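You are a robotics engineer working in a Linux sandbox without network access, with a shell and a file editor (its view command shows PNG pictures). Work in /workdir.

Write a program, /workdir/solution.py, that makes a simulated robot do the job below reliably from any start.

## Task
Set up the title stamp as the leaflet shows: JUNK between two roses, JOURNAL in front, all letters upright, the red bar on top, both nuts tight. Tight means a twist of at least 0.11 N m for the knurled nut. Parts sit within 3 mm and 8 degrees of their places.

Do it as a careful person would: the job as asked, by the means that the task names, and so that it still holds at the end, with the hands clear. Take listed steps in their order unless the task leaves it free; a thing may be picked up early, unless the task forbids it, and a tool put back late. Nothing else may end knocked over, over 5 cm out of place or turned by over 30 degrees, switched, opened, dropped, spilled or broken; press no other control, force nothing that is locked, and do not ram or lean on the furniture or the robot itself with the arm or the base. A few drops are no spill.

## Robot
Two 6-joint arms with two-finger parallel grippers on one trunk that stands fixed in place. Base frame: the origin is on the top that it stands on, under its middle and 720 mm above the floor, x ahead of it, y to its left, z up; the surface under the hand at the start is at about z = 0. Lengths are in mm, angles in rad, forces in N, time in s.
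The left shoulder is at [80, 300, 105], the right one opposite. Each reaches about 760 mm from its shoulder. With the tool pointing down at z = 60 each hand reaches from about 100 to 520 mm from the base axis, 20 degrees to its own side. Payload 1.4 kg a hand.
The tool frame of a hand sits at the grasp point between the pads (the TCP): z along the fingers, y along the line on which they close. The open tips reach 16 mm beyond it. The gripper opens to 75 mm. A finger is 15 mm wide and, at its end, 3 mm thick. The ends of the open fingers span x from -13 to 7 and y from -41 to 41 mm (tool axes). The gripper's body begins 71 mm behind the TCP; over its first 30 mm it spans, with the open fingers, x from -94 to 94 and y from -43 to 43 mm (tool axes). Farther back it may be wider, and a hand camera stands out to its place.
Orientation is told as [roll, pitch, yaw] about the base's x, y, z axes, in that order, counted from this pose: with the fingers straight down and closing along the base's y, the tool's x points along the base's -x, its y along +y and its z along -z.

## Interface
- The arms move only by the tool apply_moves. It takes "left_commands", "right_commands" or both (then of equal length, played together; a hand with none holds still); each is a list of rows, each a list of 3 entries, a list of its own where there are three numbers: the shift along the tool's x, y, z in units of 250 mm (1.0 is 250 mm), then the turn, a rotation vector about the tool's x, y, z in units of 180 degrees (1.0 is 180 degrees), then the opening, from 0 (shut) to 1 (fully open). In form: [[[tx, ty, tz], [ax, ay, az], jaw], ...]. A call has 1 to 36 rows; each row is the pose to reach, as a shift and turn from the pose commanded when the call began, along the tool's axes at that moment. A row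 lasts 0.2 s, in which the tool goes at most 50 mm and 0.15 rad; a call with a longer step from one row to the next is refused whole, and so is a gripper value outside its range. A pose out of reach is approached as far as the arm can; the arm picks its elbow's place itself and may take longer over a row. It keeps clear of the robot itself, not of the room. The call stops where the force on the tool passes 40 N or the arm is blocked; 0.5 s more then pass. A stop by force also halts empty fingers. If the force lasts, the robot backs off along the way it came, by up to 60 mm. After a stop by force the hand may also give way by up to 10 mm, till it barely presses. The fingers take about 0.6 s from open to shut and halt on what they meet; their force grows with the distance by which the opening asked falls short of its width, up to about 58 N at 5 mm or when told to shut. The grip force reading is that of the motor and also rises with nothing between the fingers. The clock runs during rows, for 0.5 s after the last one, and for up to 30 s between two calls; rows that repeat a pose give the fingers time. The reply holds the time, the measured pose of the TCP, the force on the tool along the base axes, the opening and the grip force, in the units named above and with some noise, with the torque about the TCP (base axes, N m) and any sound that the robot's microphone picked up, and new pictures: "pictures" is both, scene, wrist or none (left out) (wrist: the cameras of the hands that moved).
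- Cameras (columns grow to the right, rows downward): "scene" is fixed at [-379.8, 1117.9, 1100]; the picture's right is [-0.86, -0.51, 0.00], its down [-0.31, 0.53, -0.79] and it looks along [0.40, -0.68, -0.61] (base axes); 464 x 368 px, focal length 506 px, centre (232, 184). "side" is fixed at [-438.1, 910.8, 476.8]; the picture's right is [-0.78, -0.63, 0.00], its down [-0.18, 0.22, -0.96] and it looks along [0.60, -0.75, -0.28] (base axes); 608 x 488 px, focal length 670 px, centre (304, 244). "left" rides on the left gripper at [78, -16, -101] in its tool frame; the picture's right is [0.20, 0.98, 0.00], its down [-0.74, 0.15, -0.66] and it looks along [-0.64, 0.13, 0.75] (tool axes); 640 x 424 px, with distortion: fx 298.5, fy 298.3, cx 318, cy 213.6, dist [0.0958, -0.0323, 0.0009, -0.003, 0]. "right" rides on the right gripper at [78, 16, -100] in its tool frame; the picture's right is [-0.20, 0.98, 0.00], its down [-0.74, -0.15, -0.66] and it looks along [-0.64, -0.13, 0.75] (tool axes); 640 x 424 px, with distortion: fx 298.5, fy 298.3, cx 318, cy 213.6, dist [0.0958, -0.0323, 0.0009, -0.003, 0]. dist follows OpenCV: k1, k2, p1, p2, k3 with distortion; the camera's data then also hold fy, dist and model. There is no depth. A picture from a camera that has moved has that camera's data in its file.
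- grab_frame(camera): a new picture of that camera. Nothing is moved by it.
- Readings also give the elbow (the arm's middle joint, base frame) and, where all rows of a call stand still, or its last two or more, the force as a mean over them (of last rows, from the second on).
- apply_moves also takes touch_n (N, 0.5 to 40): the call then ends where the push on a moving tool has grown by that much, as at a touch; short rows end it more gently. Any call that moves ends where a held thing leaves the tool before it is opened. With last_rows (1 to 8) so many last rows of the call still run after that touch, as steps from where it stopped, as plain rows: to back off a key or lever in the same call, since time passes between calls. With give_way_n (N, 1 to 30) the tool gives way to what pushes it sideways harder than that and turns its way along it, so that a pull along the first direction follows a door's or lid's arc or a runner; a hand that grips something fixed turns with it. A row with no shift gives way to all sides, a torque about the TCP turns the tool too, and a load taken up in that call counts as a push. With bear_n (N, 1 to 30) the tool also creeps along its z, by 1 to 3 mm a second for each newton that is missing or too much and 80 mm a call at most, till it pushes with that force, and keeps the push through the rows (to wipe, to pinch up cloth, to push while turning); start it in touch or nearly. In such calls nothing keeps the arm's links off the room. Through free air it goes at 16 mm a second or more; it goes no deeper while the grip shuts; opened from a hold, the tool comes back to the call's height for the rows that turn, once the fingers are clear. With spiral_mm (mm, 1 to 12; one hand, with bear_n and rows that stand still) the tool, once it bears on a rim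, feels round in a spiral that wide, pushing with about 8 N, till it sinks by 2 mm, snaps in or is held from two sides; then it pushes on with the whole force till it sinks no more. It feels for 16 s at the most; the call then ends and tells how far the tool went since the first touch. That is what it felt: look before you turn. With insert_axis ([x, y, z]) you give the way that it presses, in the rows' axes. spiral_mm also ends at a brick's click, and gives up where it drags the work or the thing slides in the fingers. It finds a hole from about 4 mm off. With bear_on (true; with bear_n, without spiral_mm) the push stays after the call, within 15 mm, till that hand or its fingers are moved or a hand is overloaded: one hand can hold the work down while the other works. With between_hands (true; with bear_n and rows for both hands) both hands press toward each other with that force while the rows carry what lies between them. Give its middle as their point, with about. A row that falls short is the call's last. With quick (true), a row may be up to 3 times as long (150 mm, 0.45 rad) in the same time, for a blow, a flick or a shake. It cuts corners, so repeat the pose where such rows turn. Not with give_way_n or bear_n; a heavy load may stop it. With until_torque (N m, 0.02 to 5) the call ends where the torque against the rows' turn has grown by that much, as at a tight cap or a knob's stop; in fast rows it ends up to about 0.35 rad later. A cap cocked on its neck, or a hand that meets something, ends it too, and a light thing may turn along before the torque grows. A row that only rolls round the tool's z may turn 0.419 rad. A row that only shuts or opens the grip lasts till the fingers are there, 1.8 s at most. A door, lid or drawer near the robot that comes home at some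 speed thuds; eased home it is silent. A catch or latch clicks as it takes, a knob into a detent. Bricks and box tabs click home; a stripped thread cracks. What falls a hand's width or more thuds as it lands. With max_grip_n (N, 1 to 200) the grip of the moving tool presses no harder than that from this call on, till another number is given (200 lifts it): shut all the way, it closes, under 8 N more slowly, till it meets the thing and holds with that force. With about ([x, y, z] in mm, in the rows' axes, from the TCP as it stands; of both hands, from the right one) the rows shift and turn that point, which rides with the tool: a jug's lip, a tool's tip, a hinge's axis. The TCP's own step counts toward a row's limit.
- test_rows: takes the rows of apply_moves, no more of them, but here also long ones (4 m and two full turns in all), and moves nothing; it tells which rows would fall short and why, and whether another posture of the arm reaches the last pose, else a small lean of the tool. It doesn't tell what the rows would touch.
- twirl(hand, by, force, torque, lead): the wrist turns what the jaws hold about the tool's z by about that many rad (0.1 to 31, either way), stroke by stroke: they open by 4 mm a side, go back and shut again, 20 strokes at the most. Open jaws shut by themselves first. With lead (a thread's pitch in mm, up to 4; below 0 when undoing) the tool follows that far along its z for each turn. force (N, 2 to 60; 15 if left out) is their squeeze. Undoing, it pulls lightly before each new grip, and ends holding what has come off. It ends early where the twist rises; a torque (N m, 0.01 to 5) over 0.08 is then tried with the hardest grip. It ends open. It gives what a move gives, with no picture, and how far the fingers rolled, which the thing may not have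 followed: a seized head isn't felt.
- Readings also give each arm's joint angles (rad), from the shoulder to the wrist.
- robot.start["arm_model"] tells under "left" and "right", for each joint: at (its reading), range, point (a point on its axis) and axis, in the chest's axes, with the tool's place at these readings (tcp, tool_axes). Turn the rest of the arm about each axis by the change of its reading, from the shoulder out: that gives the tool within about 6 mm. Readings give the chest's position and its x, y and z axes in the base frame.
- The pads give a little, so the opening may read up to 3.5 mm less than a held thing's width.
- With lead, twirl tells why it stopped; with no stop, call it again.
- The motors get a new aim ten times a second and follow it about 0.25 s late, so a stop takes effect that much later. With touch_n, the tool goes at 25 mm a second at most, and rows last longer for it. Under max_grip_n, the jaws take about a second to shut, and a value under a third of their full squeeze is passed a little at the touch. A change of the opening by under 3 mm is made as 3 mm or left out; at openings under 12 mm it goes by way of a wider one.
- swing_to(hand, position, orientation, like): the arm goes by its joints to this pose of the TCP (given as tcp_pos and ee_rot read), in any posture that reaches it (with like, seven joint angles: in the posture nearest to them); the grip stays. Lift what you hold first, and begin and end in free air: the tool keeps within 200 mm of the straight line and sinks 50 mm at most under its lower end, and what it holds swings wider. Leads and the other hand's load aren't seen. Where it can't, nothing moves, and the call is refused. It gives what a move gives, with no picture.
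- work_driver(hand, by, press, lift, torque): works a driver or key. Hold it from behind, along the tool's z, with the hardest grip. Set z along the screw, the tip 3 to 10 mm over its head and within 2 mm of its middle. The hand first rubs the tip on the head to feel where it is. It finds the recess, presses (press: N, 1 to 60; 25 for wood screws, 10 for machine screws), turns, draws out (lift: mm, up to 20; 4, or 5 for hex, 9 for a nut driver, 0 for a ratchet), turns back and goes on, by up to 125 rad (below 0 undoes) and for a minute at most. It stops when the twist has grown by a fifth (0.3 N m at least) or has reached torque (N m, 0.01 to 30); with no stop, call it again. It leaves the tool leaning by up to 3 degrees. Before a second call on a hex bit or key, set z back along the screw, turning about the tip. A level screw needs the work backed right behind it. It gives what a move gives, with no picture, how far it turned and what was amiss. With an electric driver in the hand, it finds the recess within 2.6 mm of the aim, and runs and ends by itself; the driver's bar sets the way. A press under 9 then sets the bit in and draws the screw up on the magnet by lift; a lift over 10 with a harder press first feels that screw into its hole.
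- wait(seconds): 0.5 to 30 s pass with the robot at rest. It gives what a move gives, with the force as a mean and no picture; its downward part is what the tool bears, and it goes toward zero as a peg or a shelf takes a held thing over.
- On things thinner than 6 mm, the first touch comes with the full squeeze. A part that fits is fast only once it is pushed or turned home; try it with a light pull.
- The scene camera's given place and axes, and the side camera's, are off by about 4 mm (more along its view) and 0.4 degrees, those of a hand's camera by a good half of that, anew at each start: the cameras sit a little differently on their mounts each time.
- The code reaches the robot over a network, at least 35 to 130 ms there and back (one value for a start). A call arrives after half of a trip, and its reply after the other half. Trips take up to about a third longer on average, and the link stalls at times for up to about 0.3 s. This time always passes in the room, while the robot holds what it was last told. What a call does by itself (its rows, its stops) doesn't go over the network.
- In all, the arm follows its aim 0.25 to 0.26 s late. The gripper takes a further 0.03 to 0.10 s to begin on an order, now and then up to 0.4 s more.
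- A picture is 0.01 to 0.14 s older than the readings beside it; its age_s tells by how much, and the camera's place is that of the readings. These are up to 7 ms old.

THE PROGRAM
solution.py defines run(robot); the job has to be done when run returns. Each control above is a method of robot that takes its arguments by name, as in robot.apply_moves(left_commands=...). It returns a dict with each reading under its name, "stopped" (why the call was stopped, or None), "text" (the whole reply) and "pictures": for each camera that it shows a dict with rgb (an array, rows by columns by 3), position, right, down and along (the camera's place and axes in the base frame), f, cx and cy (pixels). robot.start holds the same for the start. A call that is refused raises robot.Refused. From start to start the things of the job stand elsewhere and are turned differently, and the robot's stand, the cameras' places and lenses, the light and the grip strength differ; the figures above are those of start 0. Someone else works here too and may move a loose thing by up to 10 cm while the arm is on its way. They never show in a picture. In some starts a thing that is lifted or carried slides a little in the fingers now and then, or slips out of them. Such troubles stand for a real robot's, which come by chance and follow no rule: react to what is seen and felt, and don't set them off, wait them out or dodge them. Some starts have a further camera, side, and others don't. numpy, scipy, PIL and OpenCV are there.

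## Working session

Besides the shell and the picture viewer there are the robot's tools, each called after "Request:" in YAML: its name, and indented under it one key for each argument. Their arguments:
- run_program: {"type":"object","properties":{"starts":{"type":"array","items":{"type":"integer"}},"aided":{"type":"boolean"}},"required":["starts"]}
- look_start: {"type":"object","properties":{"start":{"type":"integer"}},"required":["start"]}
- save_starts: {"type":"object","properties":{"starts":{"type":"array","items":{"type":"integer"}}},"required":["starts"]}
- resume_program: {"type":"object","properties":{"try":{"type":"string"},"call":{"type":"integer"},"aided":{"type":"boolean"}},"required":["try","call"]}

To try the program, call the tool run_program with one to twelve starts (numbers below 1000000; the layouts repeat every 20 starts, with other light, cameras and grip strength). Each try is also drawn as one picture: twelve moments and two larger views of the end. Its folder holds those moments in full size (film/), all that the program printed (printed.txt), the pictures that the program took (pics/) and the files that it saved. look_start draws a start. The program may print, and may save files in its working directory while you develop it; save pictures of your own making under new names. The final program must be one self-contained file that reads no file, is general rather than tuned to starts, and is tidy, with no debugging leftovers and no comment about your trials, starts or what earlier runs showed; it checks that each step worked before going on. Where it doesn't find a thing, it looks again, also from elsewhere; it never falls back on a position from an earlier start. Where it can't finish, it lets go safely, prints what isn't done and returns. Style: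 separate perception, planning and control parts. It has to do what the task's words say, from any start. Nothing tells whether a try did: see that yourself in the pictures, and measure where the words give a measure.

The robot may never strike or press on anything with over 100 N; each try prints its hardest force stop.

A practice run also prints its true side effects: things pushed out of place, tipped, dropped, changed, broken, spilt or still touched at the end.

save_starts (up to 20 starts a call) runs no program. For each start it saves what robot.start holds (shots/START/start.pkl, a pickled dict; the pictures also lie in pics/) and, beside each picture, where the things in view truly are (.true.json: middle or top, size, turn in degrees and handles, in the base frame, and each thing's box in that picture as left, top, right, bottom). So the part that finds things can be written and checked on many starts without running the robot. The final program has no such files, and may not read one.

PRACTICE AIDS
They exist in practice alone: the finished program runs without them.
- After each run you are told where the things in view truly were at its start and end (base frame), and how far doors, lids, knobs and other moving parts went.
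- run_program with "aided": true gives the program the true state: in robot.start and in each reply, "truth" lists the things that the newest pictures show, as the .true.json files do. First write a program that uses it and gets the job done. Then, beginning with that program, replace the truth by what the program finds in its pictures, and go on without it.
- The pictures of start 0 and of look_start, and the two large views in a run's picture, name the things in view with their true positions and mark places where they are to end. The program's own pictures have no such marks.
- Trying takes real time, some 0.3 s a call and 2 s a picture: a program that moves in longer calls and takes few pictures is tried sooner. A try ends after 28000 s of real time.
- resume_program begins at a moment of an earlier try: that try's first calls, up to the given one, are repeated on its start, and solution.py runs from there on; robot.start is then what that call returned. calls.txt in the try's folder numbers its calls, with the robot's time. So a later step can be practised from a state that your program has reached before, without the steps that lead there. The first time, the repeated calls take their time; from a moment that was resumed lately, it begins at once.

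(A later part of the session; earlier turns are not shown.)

```bash
cd /workdir; cat src/f_labels.py src/g_things.py
```

```text
# ======================================================================================
# Perception: the labels
# ======================================================================================

def arc(x, y, width, height, start, end):
    angles = np.radians(np.linspace(start, end, 14))
    return list(zip(x + width * np.cos(angles), y + height * np.sin(angles)))


# The strokes of each letter on its label, to the right and upward from the middle.
STROKES = {
    "A": [[(-4.2, -5), (0, 6), (4.2, -5)], [(-2.3, -1.1), (2.3, -1.1)]],
    "E": [[(3.2, 4.6), (-2.8, 4.6), (-2.8, -3.4), (3.3, -3.4)], [(-2.8, 0.6), (2.8, 0.6)]],
    "J": [[(-0.4, 4.6), (2.1, 4.6)] + arc(-0.25, -1.3, 2.35, 2.2, 0, -160)],
    "K": [[(-3.1, 6), (-3.1, -5)], [(-2.5, -0.4), (3.7, 6)], [(-0.7, 1.1), (4.5, -5)]],
    "L": [[(-2.4, 6), (-2.4, -3.4), (3.1, -3.4)]],
    "M": [[(-3.9, -5), (-3.9, 5.3), (-3.2, 5.3), (0, -4.2), (3.2, 5.3), (3.9, 5.3), (3.9, -5)]],
    "N": [[(-3.2, -5), (-3.2, 5.3), (-2.7, 5.3), (2.7, -4.2), (3.2, -4.2), (3.2, 6)]],
    "O": [arc(0, 0.55, 3.7, 4.0, 0, 180) + arc(0, 0.55, 3.7, 4.0, 180, 360)],
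    "R": [[(-3.2, -5), (-3.2, 4.6)] + arc(1.0, 2.4, 2.2, 2.2, 90, -90) + [(-3.2, 0.2)], [(0.7, 0.2), (4, -5)]],
    "S": [arc(0, 2.6, 2.8, 2.1, 20, 255) + arc(0, -1.5, 3.0, 2.1, 75, -165)],
    "U": [[(-3.15, 6)] + arc(0, -0.8, 3.15, 2.7, 180, 360) + [(3.15, 6)]],
}
GLYPHS = list(STROKES) + ["*"]
LABEL_STEPS = np.linspace(6.25, -6.25, 26)
LABEL_GRID = np.stack(np.broadcast_arrays(LABEL_STEPS[:, None], LABEL_STEPS, 0.0), -1).reshape(-1, 3)


def draw_label(glyph):
    """A label as it reads upright, sampled on LABEL_GRID."""
    scale, size = 16, 208
    canvas = np.full((size, size, 3), 255, np.uint8)

    def pixel(x, y):
        return round(size / 2 - 0.5 + scale * x), round(size / 2 - 0.5 - scale * y)

    if glyph == "*":
        pink, pale = (225, 130, 165), (250, 225, 245)
        discs = [(x, y, 2.8, pink) for x, y in ((2.9, 0), (-2.9, 0), (0, 2.9), (0, -2.9))]
        for x, y, radius, colour in discs + [(0, 0, 3.5, pale), (0, 0, 2.2, pink), (0, 0, 1.0, pale)]:
            cv2.circle(canvas, pixel(x, y), round(radius * scale), colour, -1)
    else:
        strokes = [np.array([pixel(*point) for point in stroke]) for stroke in STROKES[glyph]]
        cv2.polylines(canvas, strokes, False, (70, 66, 60), round(1.8 * scale))
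        canvas[:pixel(0, 5.4)[1]] = canvas[pixel(0, -4.3)[1]:] = 255
        cv2.rectangle(canvas, pixel(-5, -5.3), pixel(5, -6.3), (190, 80, 75), -1)
    blurred = cv2.GaussianBlur(canvas.astype(np.float32), (0, 0), 0.4 * scale)
    return cv2.resize(blurred, (len(LABEL_STEPS),) * 2, interpolation=cv2.INTER_AREA)


def label_features(patches):
    """Patches of n x pixels x 3 as unit vectors free of brightness and colour cast, and their contrast."""
    relative = patches / (patches.mean(1, keepdims=True) + 1e-3) - 1
    grey = relative.mean(2, keepdims=True)
    vectors = (grey + 1.5 * (relative - grey)).reshape(len(patches), -1)
    length = np.linalg.norm(vectors, axis=1)
    return vectors / (length[:, None] + 1e-6), length / np.sqrt(vectors.shape[1])


LABEL_BANK = label_features(np.array([np.rot90(draw_label(glyph), quarter).reshape(-1, 3)
                                      for glyph in GLYPHS for quarter in range(4)]))[0]


class Label:
    """A label as read in one picture. The x axis of its pose points to the letter's top."""

    def __init__(self, view, glyph, place, score):
        self.glyph, self.pose, self.score, self.margin = glyph, place, score, 0.0
        self.eye = view.camera[:3, 3]
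        self.distance = np.linalg.norm(place[:3, 3] - self.eye)
        paper = np.percentile(sample(view.image, view.project(carry(place, LABEL_GRID))), 80, axis=0)
        strip = [[(x, y, 0) for y in np.linspace(-4, 4, 9)] for x in (-5.4, -5.8, -6.2)]
        red, green, blue = (sample(view.image, view.project(carry(place, strip))).mean(1) / (paper + 1e-3)).T
        self.underline = (red - green - 1.5 * np.abs(green - blue)).max()

    def merit(self):
        """The match, with a bonus for a red line under a letter that reads the same upside down."""
        return self.score + (self.glyph in "NOS") * np.clip(2 * self.underline, -0.05, 0.05)

    def is_clear(self):
        return self.score > 0.78 and self.margin > 0.05


def read_label(view, guess, span=3.0):
    """The best reading of a label that lies in the plane of the pose `guess`, near its origin."""
    cell, half = 0.25, 72
    steps = np.arange(-half, half + 1) * cell
    plane = carry(guess, np.stack(np.broadcast_arrays(steps, steps[:, None], 0.0), -1))
    flat = cv2.GaussianBlur(sample(view.image, view.project(plane)), (0, 0), 0.8)

    def search(middle, shifts, turns, bank):
        trials = middle + np.array(list(itertools.product(shifts, shifts, turns)))
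        cos, sin = np.cos(trials[:, 2:]), np.sin(trials[:, 2:])
        x, y = LABEL_GRID[:, 0], LABEL_GRID[:, 1]
        pixels = np.stack([trials[:, :1] + cos * x - sin * y, trials[:, 1:2] + sin * x + cos * y], -1)
        vectors, contrast = label_features(sample(flat, pixels / cell + half))
        scores = vectors @ bank.T * np.minimum(1, contrast / 0.04)[:, None]
        return trials[scores.argmax(0)], scores.max(0)

    places, scores = search(0, np.arange(-span, span + 0.1), np.radians(np.arange(-30, 46, 15)), LABEL_BANK)
    entries = [entry for entry in np.argsort(-scores) if entry < len(scores) - 3]     # one rose will do
    readings = []
    for entry in entries[:3 if scores.max() > 0.55 else 1]:
        place = places[entry]
        for shift, turn in ((0.6, 0.12), (0.3, 0.06), (0.15, 0.03), (0.07, 0.015)):
            (place,), (score,) = search(place, (-shift, 0, shift), (-turn, 0, turn), LABEL_BANK[[entry]])
        found = guess @ level_pose(place[0], place[1], 0, place[2] + entry % 4 * np.pi / 2)
        readings.append(Label(view, GLYPHS[entry // 4], found, score))
    readings.sort(key=lambda label: -label.merit())
    if len(readings) > 1:
        readings[0].margin = readings[0].merit() - readings[1].merit()
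    return readings[0]


def plan_view(view, z, reach, cell=1.0):
    """The picture laid onto a level plane of the kit frame: its points, colours and which are seen."""
    eye = view.camera[:3, 3]
    xs = np.arange(max(eye[0] - reach, MAT_X[0] - 90), min(eye[0] + reach, MAT_X[1] + 10), cell)
    ys = np.arange(eye[1] - reach, eye[1] + reach, cell)
    points = np.stack(np.broadcast_arrays(xs[:, None], ys, float(z)), -1)
    pixels = view.project(points)
    seen = view.shows(pixels) & (np.linalg.norm(points[..., :2] - eye[:2], axis=-1) < reach)
    return points, sample(view.image, pixels), seen


def find_labels(view, z=LABEL_Z):
    """All labels that a picture shows clearly on stamps that stand with their tops at this height."""
    points, colours, seen = plan_view(view, z, 1.3 * (view.camera[2, 3] - z))
    whole = cv2.erode(seen.astype(np.uint8), np.ones((13, 13)), borderValue=0) > 0
    pale = colours.min(2)
    paper = cv2.morphologyEx(pale, cv2.MORPH_CLOSE, np.ones((5, 5)))
    likeness = cv2.blur(paper - pale, (11, 11)) * cv2.blur(paper, (13, 13)) ** 2 * whole
    likeness = cv2.GaussianBlur(likeness, (0, 0), 1.0)
    peaks = np.argwhere((likeness == cv2.dilate(likeness, np.ones((13, 13)))) & whole)
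    labels = []
    for row, column in sorted(peaks.tolist(), key=lambda peak: -likeness[tuple(peak)])[:18]:
        label = read_label(view, pose(points[row, column]), span=4.0)
        if label.is_clear() and view.sees(carry(label.pose, LABEL_GRID[::5])).mean() > 0.95:
            labels.append(label)
    return labels


# ======================================================================================
# Perception: the loose things
# ======================================================================================

def cylinder_sides(radius, bottom, top, eye, kind):
    """The two outlines of an upright cylinder round the origin, as seen from the eye."""
    bearing, opening = np.arctan2(eye[1], eye[0]), np.arccos(min(1.0, radius / np.hypot(*eye[:2])))
    rows = []
    for angle in (bearing + opening, bearing - opening):
        x, y = radius * np.cos(angle), radius * np.sin(angle)
        rows += edge_line((x, y, bottom), (x, y, top), (x / radius, y / radius, 0), kind, 3, 0.5)
    return np.array(rows)


class Stamp:
    """Its frame is centred on the label, with z out of it and x to the letter's top."""
    WIDTH = 2 * STAMP_HALF

    def __init__(self, glyph, place):
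        self.glyph, self.pose = glyph, place

    def __str__(self):
        return "rose stamp" if self.glyph == "*" else f"stamp {self.glyph}"

    def boxes(self):
        return [Box(self.pose @ pose((0, 0, -STAMP_LENGTH / 2)), (STAMP_HALF, STAMP_HALF, STAMP_LENGTH / 2))]

    @staticmethod
    def edges(eye):
        """The edges that show from a point of its own frame."""
        half, rows = np.array([STAMP_HALF, STAMP_HALF, STAMP_LENGTH / 2]), []
        middle, axes = np.array([0, 0, -STAMP_LENGTH / 2]), np.eye(3)
        for (i, j), signs in itertools.product(((0, 1), (0, 2), (1, 2)), itertools.product((1, -1), repeat=2)):
            normals = axes[[i, j]] * np.array(signs)[:, None]
            centre, along = middle + normals.sum(0) * half, axes[3 - i - j] * half
            shown = normals @ (eye - centre) > 0
            if shown.any():
                kind = CREASE if shown.all() or normals[1, 2] > 0 else WOOD
                rows += edge_line(centre - along, centre + along, normals.sum(0), kind, 2.0 if j == 2 else 4.0)
        return np.array(rows)

    def locate(self, view, obstacles):
        """Corrects the pose from a picture; False if the stamp isn't about where it was."""
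        label = read_label(view, self.pose, span=5.0)
        if not label.is_clear() or label.glyph != self.glyph:
            return False
        self.pose = label.pose if self.glyph != "*" else nearest_turn(label.pose, self.pose, 4)
        return True


class Bar:
    """Its frame is centred on the top face, with y along it."""
    WIDTH = 2 * KNOB_R

    def __init__(self, place):
        self.pose = place

    def __str__(self):
        return "pressure bar"

    def boxes(self):
        return [Box(self.pose @ pose((0, 0, -BAR_THICK / 2)), (*BAR_HALF, BAR_THICK / 2)),
                Box(self.pose @ pose((0, 0, KNOB_Z[1] / 2)), (KNOB_R, KNOB_R, KNOB_Z[1] / 2))]

    @staticmethod
    def edges(eye):
        plate = slab_edges(edge_rectangle(0, 0, 0, BAR_HALF, RED, 7), BAR_THICK, eye)
        holes = [row for y in (STUD_Y, -STUD_Y) for row in edge_circle(0, y, 0, BAR_HOLE_R, CREASE, 10)]
        neck = np.array(edge_circle(0, 0, 0, NECK_R, CREASE))
        flat = np.concatenate([plate, holes, neck[facing(neck, eye)]])
        knob = Box.standing(0, 0, (KNOB_R, KNOB_R), KNOB_Z[1], KNOB_Z[0])
        top = np.array(edge_circle(0, 0, KNOB_Z[1] - 0.7, KNOB_R - 0.7, CREASE, 28))
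        foot = np.array(edge_circle(0, 0, KNOB_Z[0] + 0.7, KNOB_R - 0.7, CREASE, 20))
        sides = cylinder_sides(KNOB_R, KNOB_Z[0] + 2, KNOB_Z[1] - 2, eye, CREASE)
        return np.concatenate([flat[~knob.hides(eye, flat[:, :3])], top[~facing(top, eye)],
                               foot[facing(foot, eye)], sides])

    def locate(self, view, obstacles):
        fit = fit_lying(view, self, spread(2.5, (1.5, 4, 1.2)), obstacles)
        if fit.count < 45 or fit.support < 0.6:
            return False
        self.pose = fit.pose
        return True


class Nut:
    """Its frame is centred on the top face."""
    WIDTH = 2 * NUT_R

    def __init__(self, place):
        self.pose = place

    def __str__(self):
        return "knurled nut"

    def boxes(self):
        turns = (self.pose @ level_pose(0, 0, -NUT_HEIGHT / 2, yaw) for yaw in np.arange(4) * np.pi / 4)
        return [Box(middle, (0.95 * NUT_R, 0.4 * NUT_R, NUT_HEIGHT / 2)) for middle in turns]

    @staticmethod
    def edges(eye):
        top = np.array(edge_circle(0, 0, 0, NUT_R - 0.05, CREASE, 32))
        foot = np.array(edge_circle(0, 0, -KNURL_HEIGHT, NUT_R - 0.05, CREASE, 20))
        return np.concatenate([top, edge_circle(0, 0, 0, NUT_HOLE_R, DARK, 14), foot[facing(foot, eye)]])

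    def locate(self, view, obstacles):
        fit = fit_lying(view, self, spread((2, 2, 0.3), 0.1), obstacles)
        if fit.count < 26 or fit.support < 0.55:
            return False
        self.pose = fit.pose
        return True


def nearest_turn(place, like, turns):
    """Of the equal poses of a thing that looks the same at so many turns, the one nearest to `like`."""
    yaw = yaw_of(inverse(place) @ like)
    return place @ level_pose(0, 0, 0, yaw - wrapped(yaw, 2 * np.pi / turns))


def fit_thing(view, thing, pivot, prior, visible):
    """Fits a thing's pose to the picture, moving it about the pose `pivot` and along its axes.

    `visible` tells which points of the kit frame can be seen. The fit's `pose` is the result.
    """
    edges = thing.edges(carry(inverse(thing.pose), view.camera[:3, 3]))
    edges = edges[visible(carry(thing.pose, edges[:, :3]))]
    before, after = inverse(view.camera) @ pivot, inverse(pivot) @ thing.pose
    fit = EdgeFit(view, edges, lambda x: before @ nudged(np.eye(4), x) @ after, prior)
    fit.pose = pivot @ nudged(np.eye(4), fit.values) @ after
    return fit


def inside_fingers(points, opening):
    """Which points of the tool frame lie in a finger."""
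    heights, far, thick = np.transpose(FINGER[::-1])
    x, y, z = points[..., 0], np.abs(points[..., 1]) - opening / 2, points[..., 2]
    return ((z < heights[-1]) & (x < FINGER_NEAR) & (x > np.interp(z, heights, far))
            & (y > 0) & (y < np.interp(z, heights, thick)))


def fit_held(view, tool, thing, prior, obstacles):
    """Fits the pose of the thing between the fingers; the prior is in the tool's axes."""
    def visible(points):
        eye, to_tool = view.camera[:3, 3], inverse(tool)
        rays = points[:, None] + np.linspace(0.005, 0.6, 60)[:, None] * (eye - points)[:, None]
        seen = ~inside_fingers(carry(to_tool, rays), thing.WIDTH - 0.5).any(1)
        for box in obstacles:
            seen &= ~Box(box.middle, box.half + 0.7).hides(eye, points)
        return seen

    unmasked = copy.copy(view)
    unmasked.free = np.ones_like(view.free)
    return fit_thing(unmasked, thing, tool @ pose((0, 0, 10)), prior, visible)


def fit_lying(view, thing, prior, obstacles):
    return fit_thing(view, thing, thing.pose, prior, lambda points: view.sees(points, obstacles))


def find_bar(view, obstacles):
    """The bar, if the picture shows enough of it."""
    cell = 2.0
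    points, colours, seen = plan_view(view, BAR_RESTING_Z - 2, 1.3 * view.camera[2, 3], cell)
    red, green, blue = np.moveaxis(colours + 0.02, -1, 0)
    is_red = (red > 1.2 * np.maximum(green, blue)) & (red - green > 2.5 * (green - blue)) & seen
    if is_red.sum() < 300:
        return None
    evidence = np.pad(np.float32(is_red - 0.5) * seen, 55).astype(np.float32)
    steps = np.arange(-55, 56) * cell
    guesses = []
    for yaw in np.radians(np.arange(-90, 90, 3)):
        across = np.abs(np.cos(yaw) * steps[:, None] + np.sin(yaw) * steps) - BAR_HALF[0]
        along = np.abs(np.cos(yaw) * steps - np.sin(yaw) * steps[:, None]) - BAR_HALF[1]
        outside = np.maximum(across, along)
        shape = np.float32(outside < 0) - np.float32((outside > 2) & (outside < 8))
        _, score, _, (column, row) = cv2.minMaxLoc(cv2.matchTemplate(evidence, shape, cv2.TM_CCORR))
        guesses.append((score, level_pose(*points[row, column], yaw)))
    bar = Bar(max(guesses, key=lambda guess: guess[0])[1])
    fits = [fit_lying(view, Bar(bar.pose @ turned((0, roll, 0))), spread((3, 4, 3), (2, 6, 1.5)), obstacles)
            for roll in np.radians((-22, -11, 0, 11, 22))]
    bar.pose = max(fits, key=lambda fit: fit.score).pose
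    fit = fit_lying(view, bar, spread(1.5, (1, 3, 0.7)), obstacles)
    bar.pose = fit.pose
    ends = view.sees(carry(bar.pose, [(0, STUD_Y, 0), (0, -STUD_Y, 0)]))
    return bar if fit.count >= 45 and fit.support > 0.6 and ends.any() else None


def find_nuts(view, obstacles, z=MAT_Z + NUT_HEIGHT):
    """The nuts that lie flat with their tops at about this height."""
    points, colours, seen = plan_view(view, z, 1.1 * (view.camera[2, 3] - z))
    radius = np.hypot(*np.mgrid[-15:16, -15:16])
    shape = np.float32((radius > NUT_HOLE_R) & (radius < NUT_R))
    brass = np.pad(colours @ np.float32((0.3, 1, -0.5)), 15, mode="edge")
    likeness = cv2.matchTemplate(brass, shape, cv2.TM_CCOEFF_NORMED) * cv2.erode(np.uint8(seen), np.ones((13, 13)))
    nuts = []
    for row, column in np.argwhere((likeness == cv2.dilate(likeness, np.ones((15, 15)))) & (likeness > 0.45)):
        nut = Nut(pose(points[row, column]))
        fit = fit_lying(view, nut, spread((1.5, 1.5, 0.5), (1, 1, 0.1)), obstacles)
        if fit.count >= 28 and fit.support > 0.6 and fit.met[fit.edges[:, 9] == DARK].sum() >= 10:
            nuts.append(Nut(fit.pose))
    return nuts


def find_slip(view, tool, thing, obstacles):
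    """The held thing's new pose if the picture shows that it has slid in the fingers, else None."""
    return None


def measure_nut(view, nut):
    """Corrects the height of a nut on its stud; False if it isn't seen there."""
    fit = fit_lying(view, nut, spread((0.3, 0.3, 0.8), 0.1), [])
    if fit.count < 18:
        return False
    nut.pose[2, 3] = fit.pose[2, 3]
    return True
```

```bash
cd /workdir; cat src/m_scene.py src/n_plan.py
```

```text
# ======================================================================================
# What is known of the loose things
# ======================================================================================

class Scene:
    """The loose things where they were last seen."""

    def __init__(self):
        self.holder, self.things = Holder(), []
        self.lost_at = np.zeros(2)      # where a thing was last missed

    def all_of(self, kind):
        return [thing for thing in self.things if isinstance(thing, kind)]

    def near(self, kind, point, radius):
        found = [t for t in self.all_of(kind) if np.linalg.norm(t.pose[:2, 3] - np.asarray(point)[:2]) < radius]
        return found[0] if found else None

    def boxes(self, but=None):
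        return [box for thing in self.things if thing is not but for box in thing.boxes()]

    def obstacles(self, but=None):
        return FIXED_BOXES + self.boxes(but)

    def forget(self, thing):
        self.things.remove(thing)
        self.lost_at = thing.pose[:2, 3]

    def note(self, thing):
        """Enters a thing that has just been seen, in place of what was thought to be there."""
        known = self.near(type(thing), thing.pose[:3, 3], np.inf if isinstance(thing, Bar) else 10)
        if known:
            known.__dict__.update(thing.__dict__)
        else:
            self.things.append(thing)

    def take_in(self, view):
        """Enters all that a picture shows."""
        if not view.fitted:
            return
        for label in find_labels(view):
            self.note(Stamp(label.glyph, label.pose))
        for nut in find_nuts(view, self.obstacles()):
            self.note(nut)
        bar = find_bar(view, FIXED_BOXES + [box for stamp in self.all_of(Stamp) for box in stamp.boxes()])
        if bar:
            self.note(bar)

    def locate(self, thing, view):
        return thing.locate(view, self.obstacles(but=thing))

    def locate_holder(self, view):
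        fit = fit_lying(view, self.holder, spread((0.4, 0.4, 0.001), (0.001, 0.001, 0.2)), self.obstacles())
        if fit.count >= 25 and fit.support > 0.5:
            self.holder.pose = fit.pose


# ======================================================================================
# Planning: grasps, routes and places to look from
# ======================================================================================

CARRY_Z = LABEL_Z + 8.0         # nothing of the hand or its load travels lower than this
GROUND = [Box.standing(np.mean(MAT_X), 0, (np.ptp(MAT_X) / 2, MAT_Y[1]), MAT_Z, -50),
          Box.standing(0, 0, (900, 900), 0, -50)] + [Box.standing(*block) for block in BLOCKS]


class Handling:
    """How one kind of thing is taken and set down.

    grasps: the tool's poses in the thing's frame, each with a cost.
    grip: the squeeze. room, slack: how much wider than the thing the hand opens to take it, to let it go.
    lift: how far it is raised straight up. marks: the points of it that have to meet their places.
    """

    def __init__(self, grasps, grip, room, slack, lift, marks):
        self.grasps, self.grip, self.room, self.slack, self.lift = grasps, grip, room, slack, lift
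        self.marks = np.array(marks, float)


def grasps_at(point, pads, yaws, leans, yaw_cost=lambda yaw: 0.0):
    """Grasps that bring one of some points of the pads to a point of the thing."""
    return [(tool_pose(*point, yaw, np.radians(lean)) @ pose(-np.array(pad)), abs(lean) / 6 + yaw_cost(yaw))
            for pad, yaw, lean in itertools.product(pads, np.arange(yaws) * 2 * np.pi / yaws, leans)]


HANDLING = {
    Stamp: Handling(grasps_at((0, 0, -5), [(-2, 0, 11), (-3.5, 0, 11), (-5, 0, 11)], 4, (0, 8, 16)),
                    grip=30, room=16, slack=6, lift=50, marks=[(0, 0, -STAMP_LENGTH)]),
    Bar: Handling(grasps_at((0, 0, np.mean(KNOB_Z)), [(-2, 0, 7)], 8, (0, 10, 20, -10, -20),
                            yaw_cost=lambda yaw: 8 * abs(np.sin(yaw))),
                  grip=40, room=16, slack=12, lift=25, marks=[(0, y, -BAR_THICK) for y in (STUD_Y, -STUD_Y)]),
    Nut: Handling(grasps_at((0, 0, -KNURL_HEIGHT / 2), [(0, 0, 12)], 12, (0, 10)),
                  grip=30, room=14, slack=10, lift=25, marks=[(0, 0, -NUT_HEIGHT)]),
}


class Seat:
    """A place for a thing: its poses there (all equally good), given in the frame of `on` or of the kit.

    depth: how far the thing goes in below the rim. play: how far off it may be at the rim.
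    """

    def __init__(self, place, turns=1, depth=0.0, play=2.0, on=None):
        self.places = [place @ level_pose(0, 0, 0, i * 2 * np.pi / turns) for i in range(turns)]
        self.depth, self.play, self.on = depth, play, on

    def goal(self, index=0):
        return self.places[index] if self.on is None else self.on.pose @ self.places[index]

    def height(self):
        """From how high above its place the thing comes straight down."""
        return self.depth + 10.0


class Pocket(Seat):
    def __init__(self, glyph, x, y, holder):
        super().__init__(pose((x, y, LABEL_Z)), 4 if glyph == "*" else 1, HOLDER_Z - MAT_Z, 0.65, holder)
        self.glyph = glyph

    def height(self):
        return CARRY_Z - MAT_Z


@functools.lru_cache
def hand_points(opening):
    """Points on the fingers and on the underside of the gripper's body, in the tool frame."""
    heights, far, thick = np.transpose(FINGER[::-1])
    fingers = [(x, sign * (opening / 2 + y), z) for z in np.arange(16, -63, -3.0) for sign in (1, -1)
               for x in np.linspace(np.interp(z, heights, far), FINGER_NEAR, 6)
               for y in (0, np.interp(z, heights, thick))]
    body = itertools.product(np.linspace(-94, 94, 25), np.linspace(-43, 43, 12), [-71])
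    camera = itertools.product(np.linspace(55, 105, 6), np.linspace(-45, 45, 10), [-85, -105])
    return np.array(fingers + list(body) + list(camera))


def clearance(points, obstacles, enough=8.0):
    """The least distance between the points and the obstacles, or `enough` if it is more."""
    points = points[points[:, 2] < max(box.top for box in obstacles) + enough]
    if not len(points):
        return enough
    low, high = points.min(0) - enough, points.max(0) + enough
    near = [box for box in obstacles if (box.high > low).all() and (box.low < high).all()]
    return min([enough] + [box.distance(points).min() for box in near])


def stance_cost(arm, tool, opening, obstacles):
    """How awkward it is for the hand to stand there; infinite where it would touch something."""
    roll = abs(arm.roll_of(tool))
    room = clearance(carry(tool, hand_points(opening)), obstacles, 4.0) if roll < 2.05 else 0.0
    if room < 0.5:
        return np.inf
    return 0.5 * (4 - room) ** 2 + (roll / 1.5) ** 4 + (np.linalg.norm(tool[:2, 3] - arm.base()[:2]) / 380) ** 4


class Transfer:
    """One way for one arm to take a thing to a seat."""

    def __init__(self, cost, arm, thing, grasp, seat, index):
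        self.cost, self.arm, self.thing, self.grasp, self.seat, self.index = cost, arm, thing, grasp, seat, index

    def is_in_reach(self):
        pick, put = self.thing.pose @ self.grasp, self.seat.goal(self.index) @ self.grasp
        return all(self.arm.reaches(tool) for tool in
                   (raised(put, self.seat.height()), raised(pick, HANDLING[type(self.thing)].lift), put, pick))


def plan_transfer(arms, thing, seat, obstacles):
    """The best way to take the thing to the seat without setting it down in between, or None."""
    handling, options = HANDLING[type(thing)], []
    for arm, (grasp, cost) in itertools.product(arms, handling.grasps):
        cost += stance_cost(arm, thing.pose @ grasp, thing.WIDTH + handling.room, obstacles)
        for index in range(len(seat.places) if cost < np.inf else 0):
            tool = seat.goal(index) @ grasp
            at_seat = max(stance_cost(arm, tool, thing.WIDTH + extra, obstacles) for extra in (0, handling.slack))
            options.append(Transfer(cost + at_seat, arm, thing, grasp, seat, index))
    options = sorted((option for option in options if option.cost < np.inf), key=lambda option: option.cost)
    return next((option for option in options if option.is_in_reach()), None)


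def free_places(thing, obstacles, cost):
    """Lists of poses in which the thing can stand on the mat, spot by spot in the order of their cost."""
    points = np.concatenate([box.points() for box in at_origin(thing).boxes()])
    others = [box for box in obstacles if box.top > MAT_Z]
    for spot in sorted(map(np.array, itertools.product((-70.0, 75.0), np.arange(-240.0, 241, 30))), key=cost):
        places = [level_pose(*spot, MAT_Z - points[:, 2].min(), quarter * np.pi / 2) for quarter in range(4)]
        yield [place for place in places if clearance(carry(place, points), others, 15) >= 15]


def plan_relay(arms, thing, seat, obstacles):
    """A way to set the thing down on the mat so that it can then be taken to the seat, or None."""
    def cost(spot):
        way = np.linalg.norm(thing.pose[:2, 3] - spot) + np.linalg.norm(seat.goal()[:2, 3] - spot)
        return way + 3 * max(np.linalg.norm(arm.base()[:2] - spot) for arm in arms)

    moved = copy.copy(thing)
    for places in itertools.islice(filter(None, free_places(thing, obstacles, cost)), 8):
        options = []
        for moved.pose in places:
            first = plan_transfer(arms, thing, Seat(moved.pose), obstacles)
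            second = first and plan_transfer(arms, moved, seat, obstacles)
            if second:
                first.cost += second.cost + 4
                options.append(first)
        if options:
            return min(options, key=lambda option: option.cost)
    return None


def plan_set_down(arm, obstacles):
    """A free place nearby for what the hand holds, or None."""
    for places in free_places(arm.load, obstacles, lambda spot: np.linalg.norm(spot - arm.tool[:2, 3])):
        for place in places:
            tool = place @ inverse(arm.grip)
            if stance_cost(arm, tool, arm.load.WIDTH + 12, obstacles) < 6 and arm.reaches(raised(tool, 10)):
                return Seat(place)
    return None


def plan_next(arms, scene, things, seats):
    """The next move toward filling the first seat, from things that would all do for all the seats."""
    def best(thing, seat):
        obstacles = GROUND + scene.obstacles(but=thing)
        return plan_transfer(arms, thing, seat, obstacles) or plan_relay(arms, thing, seat, obstacles)

    plans = [[best(thing, seat) for thing in things] for seat in seats[:len(things)]]
    choices = [[row[i] for row, i in zip(plans, order)]
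               for order in itertools.permutations(range(len(things)), len(plans))]
    choices = [choice for choice in choices if choice and choice[0]]
    return min(choices, key=lambda choice: sum(plan.cost if plan else 99 for plan in choice), default=[None])[0]


def at_origin(thing):
    twin = copy.copy(thing)
    twin.pose = np.eye(4)
    return twin


def eased(arm, tool):
    """The pose, with the hand leant away from its arm as far as it takes to reach it."""
    bearing = arm.bearing(tool[:3, 3])
    for lean in np.arange(0, 0.6, 0.05):
        leant = nudged(tool, np.r_[0, 0, 0, lean * np.sin(bearing), -lean * np.cos(bearing), 0])
        if arm.reaches(leant):
            return leant
    return tool


def plan_route(arm, goal, obstacles):
    """Waypoints that lead up, across and down to the goal, clear of everything."""
    points = hand_points(round(max(arm.opening, arm.width())))
    if arm.load:
        points = np.concatenate([points] + [carry(arm.grip, box.points()) for box in at_origin(arm.load).boxes()])
    for floor in np.arange(CARRY_Z, CARRY_Z + 70, 6):
        ends = [eased(arm, raised(tool, max(0, floor - carry(tool, points)[:, 2].min()))) for tool in (arm.tool, goal)]
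        if all(clearance(carry(tool, points), obstacles) > 6 for tool in [ends[0]] + arm.between(*ends, 8)):
            break
    way = [end for end, near in zip(ends, (arm.tool, goal)) if np.linalg.norm(twist_to(end, near)[:3]) > 2]
    return way + [goal]


def plan_look(arms, point, height=130.0, turn=0.0):
    """The arm and the pose from which to look at a point; `turn` gives another side to see it from."""
    arm = min(arms, key=lambda arm: np.linalg.norm(arm.base()[:2] - point[:2]))
    yaw = np.clip(0, arm.bearing(point) - 1.0, arm.bearing(point) + 1.0) + turn
    return arm, eased(arm, tool_pose(point[0] + 10 * np.cos(yaw), point[1] + 10 * np.sin(yaw), height, yaw))
```

```bash
cd /workdir; cat src/p_arm.py src/q_skills.py src/z_run.py
```

```text
# ======================================================================================
# Control: one arm
# ======================================================================================

class Arm:
    """Moves one hand to true poses in the kit frame, and keeps track of it by its camera."""
    ROW_SHIFT, ROW_TURN, ROW_ROLL, ROWS = 42.0, 0.13, 0.41, 22
    MOST_LAG = np.array([5, 5, 5, 0.025, 0.025, 0.025])

    def __init__(self, robot, side, scene):
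        self.robot, self.side, self.scene = robot, side, scene
        self.kinematics = Kinematics(robot.start, side)
        self.tracker, self.locked = Tracker(self.kinematics, np.eye(4)), False
        self.reply, self.opening = robot.start, FULL_OPENING
        self.command = self.reading()
        self.view = View(robot.start["pictures"][side], side, robot.start)
        self.nominal = self.mount = inverse(self.command) @ self.view.read
        self.tool, self.lag = self.command, np.zeros(6)
        self.load, self.grip = None, None       # what the hand holds, and its pose in the tool frame

    def reading(self):
        axes = Rotation.from_euler("xyz", self.reply[self.side + "_ee_rot"]).as_matrix() @ TOOL_DOWN
        return pose(self.reply[self.side + "_tcp_pos"], axes)

    def width(self):
        return self.reply[self.side + "_width"]

    def base(self):
        """Where the arm stands, in the kit frame."""
        return carry(inverse(self.tracker.kit), self.kinematics.points[0])

    def bearing(self, point):
        return np.arctan2(*(np.asarray(point)[:2] - self.base()[:2])[::-1])

    def roll_of(self, tool):
        """How far the wrist is turned from its middle."""
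        return wrapped(yaw_of(tool[:3, :3] @ TOOL_DOWN) - self.bearing(tool[:3, 3]))

    def margin(self, tool):
        return self.tracker.readings_for(tool @ self.mount, self.nominal)[1]

    def reaches(self, tool):
        return self.margin(tool) > 0.04

    def holds(self, thing):
        return -4 < self.width() - thing.WIDTH < 3

    def _command_for(self, tool):
        angles, _ = self.tracker.readings_for(tool @ self.mount, self.nominal)
        if angles is None:
            return self.command @ inverse(self.tool) @ tool
        return self.kinematics.forward(angles)

    def between(self, start, goal, step):
        """Poses along the straight way; the hand turns the way round that its wrist allows."""
        def split(tool):
            upright = tool[:3, :3] @ TOOL_DOWN
            bearing = self.bearing(tool[:3, 3])
            yaw = bearing + wrapped(yaw_of(upright) - bearing)
            return np.r_[tool[:3, 3], yaw, turn_of(rotation((0, 0, -yaw)) @ upright)]

        first, change = split(start), split(goal) - split(start)
        count = int(max(np.linalg.norm(change[:3]) / step, np.linalg.norm(change[3:]) / self.ROW_TURN)) + 1
        stages = [first + change * i / count for i in range(1, count + 1)]
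        return [pose(s[:3], rotation((0, 0, s[3])) @ rotation(s[4:]) @ TOOL_DOWN) for s in stages]

    def move(self, *waypoints, opening=None, look=False, fine=False, step=ROW_SHIFT, hold=1, **options):
        """Goes through the waypoints; returns why it was stopped, or None.

        A fine move counts from where the hand was last seen, which cancels the joints' lag.
        """
        if opening is not None:
            self.opening = opening
        lag = np.clip(twist_to(self._command_for(self.tool), self.command), -self.MOST_LAG, self.MOST_LAG) * fine
        commands, start = [], self.tool
        for goal in waypoints:
            commands += [nudged(self._command_for(tool), lag) for tool in self.between(start, goal, step)]
            commands += commands[-1:] * hold
            start = goal
        commands = commands or [self.command] * hold
        while commands:
            rows = self._rows(commands)
            self.call("apply_moves", look and not commands, **{self.side + "_commands": rows}, **options)
            stopped = self.reply["stopped"]
            if stopped:
                if look and commands:
                    self.look()
                return stopped
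        return None

    def roll(self, angle, step=ROW_ROLL, look=False, **options):
        """Turns the hand about its own axis, clockwise from above; returns why it was stopped, or None."""
        angles = np.linspace(0, angle, int(abs(angle) / step) + 2)[1:]
        rows = [[[0, 0, 0], [0, 0, float(part / np.pi)], float(self.opening / FULL_OPENING)] for part in angles]
        self.command = self.command @ turned((0, 0, angle))
        self.call("apply_moves", look, **{self.side + "_commands": rows}, **options)
        return self.reply["stopped"]

    def _rows(self, commands):
        """Takes the first commands off the list, as the rows of one call."""
        origin, rows = inverse(self.command), []
        while commands and len(rows) < self.ROWS:
            twist = twist_to(self.command, commands[0])
            excess = max(np.linalg.norm(twist[:3]) / 48, np.linalg.norm(twist[3:]) / 0.145)
            self.command = commands.pop(0) if excess <= 1 else nudged(self.command, twist / excess)
            relative = origin @ self.command
            rows.append([(relative[:3, 3] / 250).tolist(), (turn_of(relative) / np.pi).tolist(),
                         float(self.opening / FULL_OPENING)])
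            if np.linalg.norm(rows[-1][1]) > 0.9:
                break
        return rows

    def call(self, control, look=False, **arguments):
        """Runs one of the robot's controls and takes in its reply."""
        if control == "apply_moves":
            arguments["pictures"] = "wrist" if look else "none"
        self.reply = getattr(self.robot, control)(**arguments)
        if self.reply["stopped"] or "bear_n" in arguments:
            self.command = self.reading()
        if look:
            self._take_in(self.reply)
        else:
            angles = np.array(self.reply[self.side + "_joint angles"])[self.kinematics.joints]
            self.tool = self.tracker.camera(self.reading() @ self.nominal, angles) @ inverse(self.mount)

    def look(self):
        self.move(look=True)

    def _take_in(self, reply):
        self.view = View(reply["pictures"][self.side], self.side, reply)
        self.view.mask_hand(self.mount)
        if self.locked:
            if self.load:
                angles = self.view.angles[self.kinematics.joints]
                self.load.pose = self.tracker.camera(self.view.read, angles) @ inverse(self.mount) @ self.grip
            locate(self.view, self.tracker, self.scene.holder, self.scene.boxes())
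        self.tool = self.view.camera @ inverse(self.mount)
        if self.load:
            self.load.pose = self.tool @ self.grip

    def calibrate(self):
        """Finds the camera's true place on the hand from the last picture of the open fingers."""
        offset = measure_mount(self.view, self.nominal)
        self.view.mask_hand(self.mount)
        if offset is not None:
            self.mount = self.nominal @ nudged(np.eye(4), offset)
            self.tool = self.view.camera @ inverse(self.mount)
        return offset is not None

    def lock(self):
        """Finds the kit in the last picture."""
        tracker = lock_on(self.view, self.kinematics)
        if tracker:
            self.tracker, self.locked = tracker, True
        else:
            self.view.camera = self.view.read
        self.tool = self.view.camera @ inverse(self.mount)
        return self.locked


# ======================================================================================
# Control: taking, seating and screwing
# ======================================================================================

class Setback(Exception):
    """A step went wrong in a way that looking again and starting it anew may mend."""


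class Hands:
    """Both arms; one works while the other keeps out of its way."""
    FIRST_LOOKS = [(270, 110, -0.3), (270, 30, -0.3), (220, 110, -0.6), (330, 110, -0.3), (270, 200, -0.6)]

    def __init__(self, robot, scene):
        self.scene, self.busy = scene, None
        self.arms = [Arm(robot, side, scene) for side in SIDES]

    def find_bearings(self):
        """Has each arm measure its camera's mount and find the kit."""
        for arm in self.arms:
            sign = SIDES[arm.side]
            calibrated = arm.calibrate()
            self.use(arm)
            for x, y, yaw in self.FIRST_LOOKS:
                arm.move(tool_pose(x, sign * y, 150, sign * yaw), opening=0 if calibrated else None, look=True)
                calibrated = calibrated or arm.calibrate()
                if calibrated and arm.lock():
                    break
            else:
                raise Setback(f"the {arm.side} hand's camera doesn't find the holder")

    def use(self, arm):
        busy, self.busy = self.busy, None
        if busy and busy is not arm:
            home = inverse(busy.tracker.kit) @ tool_pose(215, SIDES[busy.side] * 320, 140)
            busy.move(*plan_route(busy, home, self.scene.obstacles()))
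        self.busy = arm

    def travel(self, arm, goal, opening=None):
        self.use(arm)
        if opening is not None:
            arm.opening = opening
        stopped = arm.move(*plan_route(arm, goal, self.scene.obstacles(but=arm.load)), look=True)
        self.check_hold(arm)
        if stopped:
            raise Setback(stopped)

    def look_at(self, point, **options):
        arm, tool = plan_look(self.arms, np.array(point, float), **options)
        self.travel(arm, tool, opening=0)
        return arm.view

    def check_hold(self, arm):
        if arm.load and not arm.holds(arm.load):
            thing, arm.load = arm.load, None
            self.scene.forget(thing)
            raise Setback(f"the {thing} slipped out")

    def take(self, arm, thing, grasp):
        handling = HANDLING[type(thing)]

        def sight():
            if not self.scene.locate(thing, arm.view):
                self.scene.forget(thing)
                raise Setback(f"the {thing} isn't where it was")

        def approach(height, tolerance, **options):
            for _ in range(4):
                miss = twist_to(arm.tool, raised(thing.pose @ grasp, height))
                if (np.abs(miss) < (tolerance, tolerance, 2 * tolerance, 0.05, 0.05, 0.05)).all():
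                    return
                arm.move(raised(thing.pose @ grasp, height), fine=True, look=True, **options)
                sight()
            if np.abs(twist_to(arm.tool, raised(thing.pose @ grasp, height))[:3]).max() > 3 * tolerance:
                raise Setback(f"the hand can't get at the {thing}")

        self.travel(arm, raised(thing.pose @ grasp, 25), opening=thing.WIDTH + handling.room)
        sight()
        approach(25, 3.5)
        approach(0, 1.1, touch_n=10)
        arm.move(opening=0, look=True, max_grip_n=handling.grip)
        if not arm.holds(thing):
            raise Setback(f"the hand missed the {thing}")
        self.scene.locate(thing, arm.view)
        arm.load, arm.grip = thing, inverse(arm.tool) @ thing.pose
        arm.move(raised(arm.tool, handling.lift), fine=True, step=15)
        self.check_hold(arm)

    def review(self, arm):
        """After a move with a load: where the load and the holder now are."""
        self.check_hold(arm)
        slid = find_slip(arm.view, arm.tool, arm.load, self.scene.obstacles(but=arm.load))
        if slid is not None:
            arm.load.pose, arm.grip = slid, inverse(arm.tool) @ slid
        self.scene.locate_holder(arm.view)

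    def seat(self, arm, seat, index):
        """Brings the load over the seat, lets it in and lets go."""
        thing, handling = arm.load, HANDLING[type(arm.load)]

        def tool_at(height):
            return raised(seat.goal(index), height) @ inverse(arm.grip)

        def offsets():
            return carry(thing.pose, handling.marks) - carry(seat.goal(index), handling.marks)

        def go(height, **options):
            stopped = arm.move(tool_at(height), fine=True, look=True, **options)
            self.review(arm)
            return stopped

        def align(height, tolerance, **options):
            for _ in range(7):
                if np.abs(offsets()[:, :2]).max() < tolerance and np.abs(offsets()[:, 2] - height).max() < 2.5:
                    return
                go(height, **options)

        def is_in():
            return offsets()[:, 2].max() < max(seat.depth - 3, 2.0)

        self.travel(arm, tool_at(seat.height()))
        self.review(arm)
        align(seat.height(), 2.5)
        for attempt in range(5):
            align(seat.depth + 3, seat.play, touch_n=8)
            go(-1, touch_n=8)
            if not is_in() and attempt % 2:
                arm.move(hold=10, look=True, bear_n=4, spiral_mm=3)
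                self.review(arm)
            if is_in():
                break
            go(seat.depth + 5)
        else:
            raise Setback(f"the {thing} won't go into its place")
        for _ in range(2):
            if offsets()[:, 2].max() > 2.5:
                go(-1, touch_n=10)
        self.let_go(arm)

    def let_go(self, arm):
        thing, arm.load = arm.load, None
        arm.move(opening=thing.WIDTH + HANDLING[type(thing)].slack, hold=2)
        arm.move(raised(arm.tool, 28), fine=True, look=True, step=15)

    def stand_by(self):
        """After a setback: sets down what is held, and brings the hand up."""
        arm = self.busy
        if arm is None or not arm.locked:
            return
        if arm.load is None:
            arm.move(opening=min(max(arm.width() + 8, arm.opening), FULL_OPENING), hold=2)
            arm.move(eased(arm, raised(arm.tool, max(0, 100 - arm.tool[2, 3]))), look=True, step=20)
            return
        try:
            seat = plan_set_down(arm, GROUND + self.scene.obstacles(but=arm.load))
            if seat:
                self.seat(arm, seat, 0)
        except Setback:
            pass
        if arm.load:
            self.let_go(arm)

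    def transfer(self, plan):
        self.take(plan.arm, plan.thing, plan.grasp)
        self.seat(plan.arm, plan.seat, plan.index)
        plan.thing.pose = plan.seat.goal(plan.index)

    def tighten(self, nut, stud_y):
        """Runs a nut that sits on its stud down, stroke by stroke, and tightens it."""
        stroke, down = 3.1, BAR_SEATED_Z + NUT_HEIGHT
        arm = min(self.arms, key=lambda arm: np.linalg.norm(arm.base()[:2] - (0, stud_y)))
        opening = nut.WIDTH + HANDLING[Nut].slack

        def tool_at(height):
            x, y, _ = carry(self.scene.holder.pose, (0, stud_y, 0))
            return tool_pose(x, y, nut.pose[2, 3] + 8 + height, arm.bearing((x, y)) + stroke / 2)

        def measure():
            self.scene.locate_holder(arm.view)
            nut.pose[:2, 3] = carry(self.scene.holder.pose, (0, stud_y, 0))[:2]
            if not measure_nut(arm.view, nut):
                raise Setback("the nut isn't on its stud")

        def take_hold(force):
            for _ in range(4):
                measure()
                if (np.abs(twist_to(arm.tool, tool_at(0))[:3]) < 1.2).all():
                    break
                arm.move(tool_at(0), fine=True, look=True, touch_n=10)
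            arm.move(opening=0, max_grip_n=force)
            if not arm.holds(nut):
                raise Setback("the hand missed the nut")

        def turn_back():
            arm.move(opening=opening)
            arm.roll(arm.roll_of(arm.tool) - stroke / 2, look=True)

        self.travel(arm, tool_at(18), opening=opening)
        for count in range(24):
            take_hold(15)
            if count < 2:
                stopped = arm.roll(stroke, step=0.3, bear_n=3)
            else:
                stopped = arm.roll(stroke, until_torque=0.12)
            nut.pose[2, 3] = max(down, nut.pose[2, 3] - LEAD * stroke / (2 * np.pi))
            turn_back()
            if stopped and nut.pose[2, 3] < down + 1.5:
                take_hold(30)
                stopped = arm.roll(0.6, step=0.02, until_torque=0.22)
                turn_back()
                if stopped:
                    arm.move(raised(arm.tool, 28), fine=True, look=True)
                    return
        raise Setback("the nut doesn't get tight")


# ======================================================================================
# The job
# ======================================================================================

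class Job:
    SURVEY = [(-15, 225), (90, 130), (90, 0), (90, -130), (-15, -225)]
    SEARCH = list(itertools.product((-70, 20, 110), (-330, -220, -110, 0, 110, 220, 330)))
    TRIES = 5

    def __init__(self, robot):
        self.scene = Scene()
        self.hands = Hands(robot, self.scene)
        self.pockets = [Pocket(*pocket, self.scene.holder) for pocket in POCKETS]
        self.undone = []

    def search(self, wanted):
        """Looks round until wanted() gives some things, and returns them."""
        for point in sorted(self.SEARCH, key=lambda point: np.linalg.norm(self.scene.lost_at - point)):
            if wanted():
                break
            self.scene.take_in(self.hands.look_at(point))
        if not wanted():
            raise Lost("not found")
        return wanted()

    def in_pocket(self, pocket):
        return self.scene.near(Stamp, pocket.goal()[:3, 3], 5)

    def carry_to(self, things, seats):
        for _ in range(3):
            plan = plan_next(self.hands.arms, self.scene, things, seats)
            if plan is None:
                raise Lost("no way")
            self.hands.transfer(plan)
            if plan.seat is seats[0]:
                return plan
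            things = [plan.thing]

    def set_stamp(self, pocket):
        def wanted():
            seated = [self.in_pocket(other) for other in self.pockets]
            return [s for s in self.scene.all_of(Stamp) if s.glyph == pocket.glyph and s not in seated]

        if self.in_pocket(pocket):
            return
        later = self.pockets[self.pockets.index(pocket):]
        plan = self.carry_to(self.search(wanted), [p for p in later if p.glyph == pocket.glyph and not self.in_pocket(p)])
        if not self.scene.locate(plan.thing, plan.arm.view):
            self.scene.forget(plan.thing)
            raise Setback("not seen in its pocket")

    def set_bar(self):
        seat = Seat(pose((0, 0, BAR_SEATED_Z)), 2, STUD_Z - SHOULDER_Z, 0.5, self.scene.holder)
        self.carry_to(self.search(lambda: self.scene.all_of(Bar)), [seat])

    def set_nut(self, y):
        seat = Seat(pose((0, y, STUD_Z - PILOT + NUT_HEIGHT)), 12, PILOT, 0.4, self.scene.holder)
        if not self.scene.near(Nut, (0, y), 4):
            nuts = self.search(lambda: [nut for nut in self.scene.all_of(Nut) if nut.pose[2, 3] < BAR_SEATED_Z])
            self.carry_to([min(nuts, key=lambda nut: abs(nut.pose[1, 3] - y))], [seat])
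        self.hands.tighten(self.scene.near(Nut, (0, y), 4), y)

    def persist(self, name, step, *arguments):
        for _ in range(self.TRIES):
            try:
                return step(*arguments)
            except Lost as lost:
                reason = lost
                break
            except Setback as setback:
                reason = setback
                self.hands.stand_by()
        self.undone.append(f"{name} ({reason})")

    def do(self):
        self.hands.find_bearings()
        for point in self.SURVEY[::-1]:
            self.scene.take_in(self.hands.look_at(point))
        for pocket in self.pockets:
            self.persist(pocket.glyph, self.set_stamp, pocket)
        self.persist("bar", self.set_bar)
        for y in (STUD_Y, -STUD_Y):
            self.persist("nut", self.set_nut, y)
        self.hands.use(None)
        print("not done:", self.undone)


class Lost(Setback):
    pass


def run(robot):
    Job(robot).do()
```

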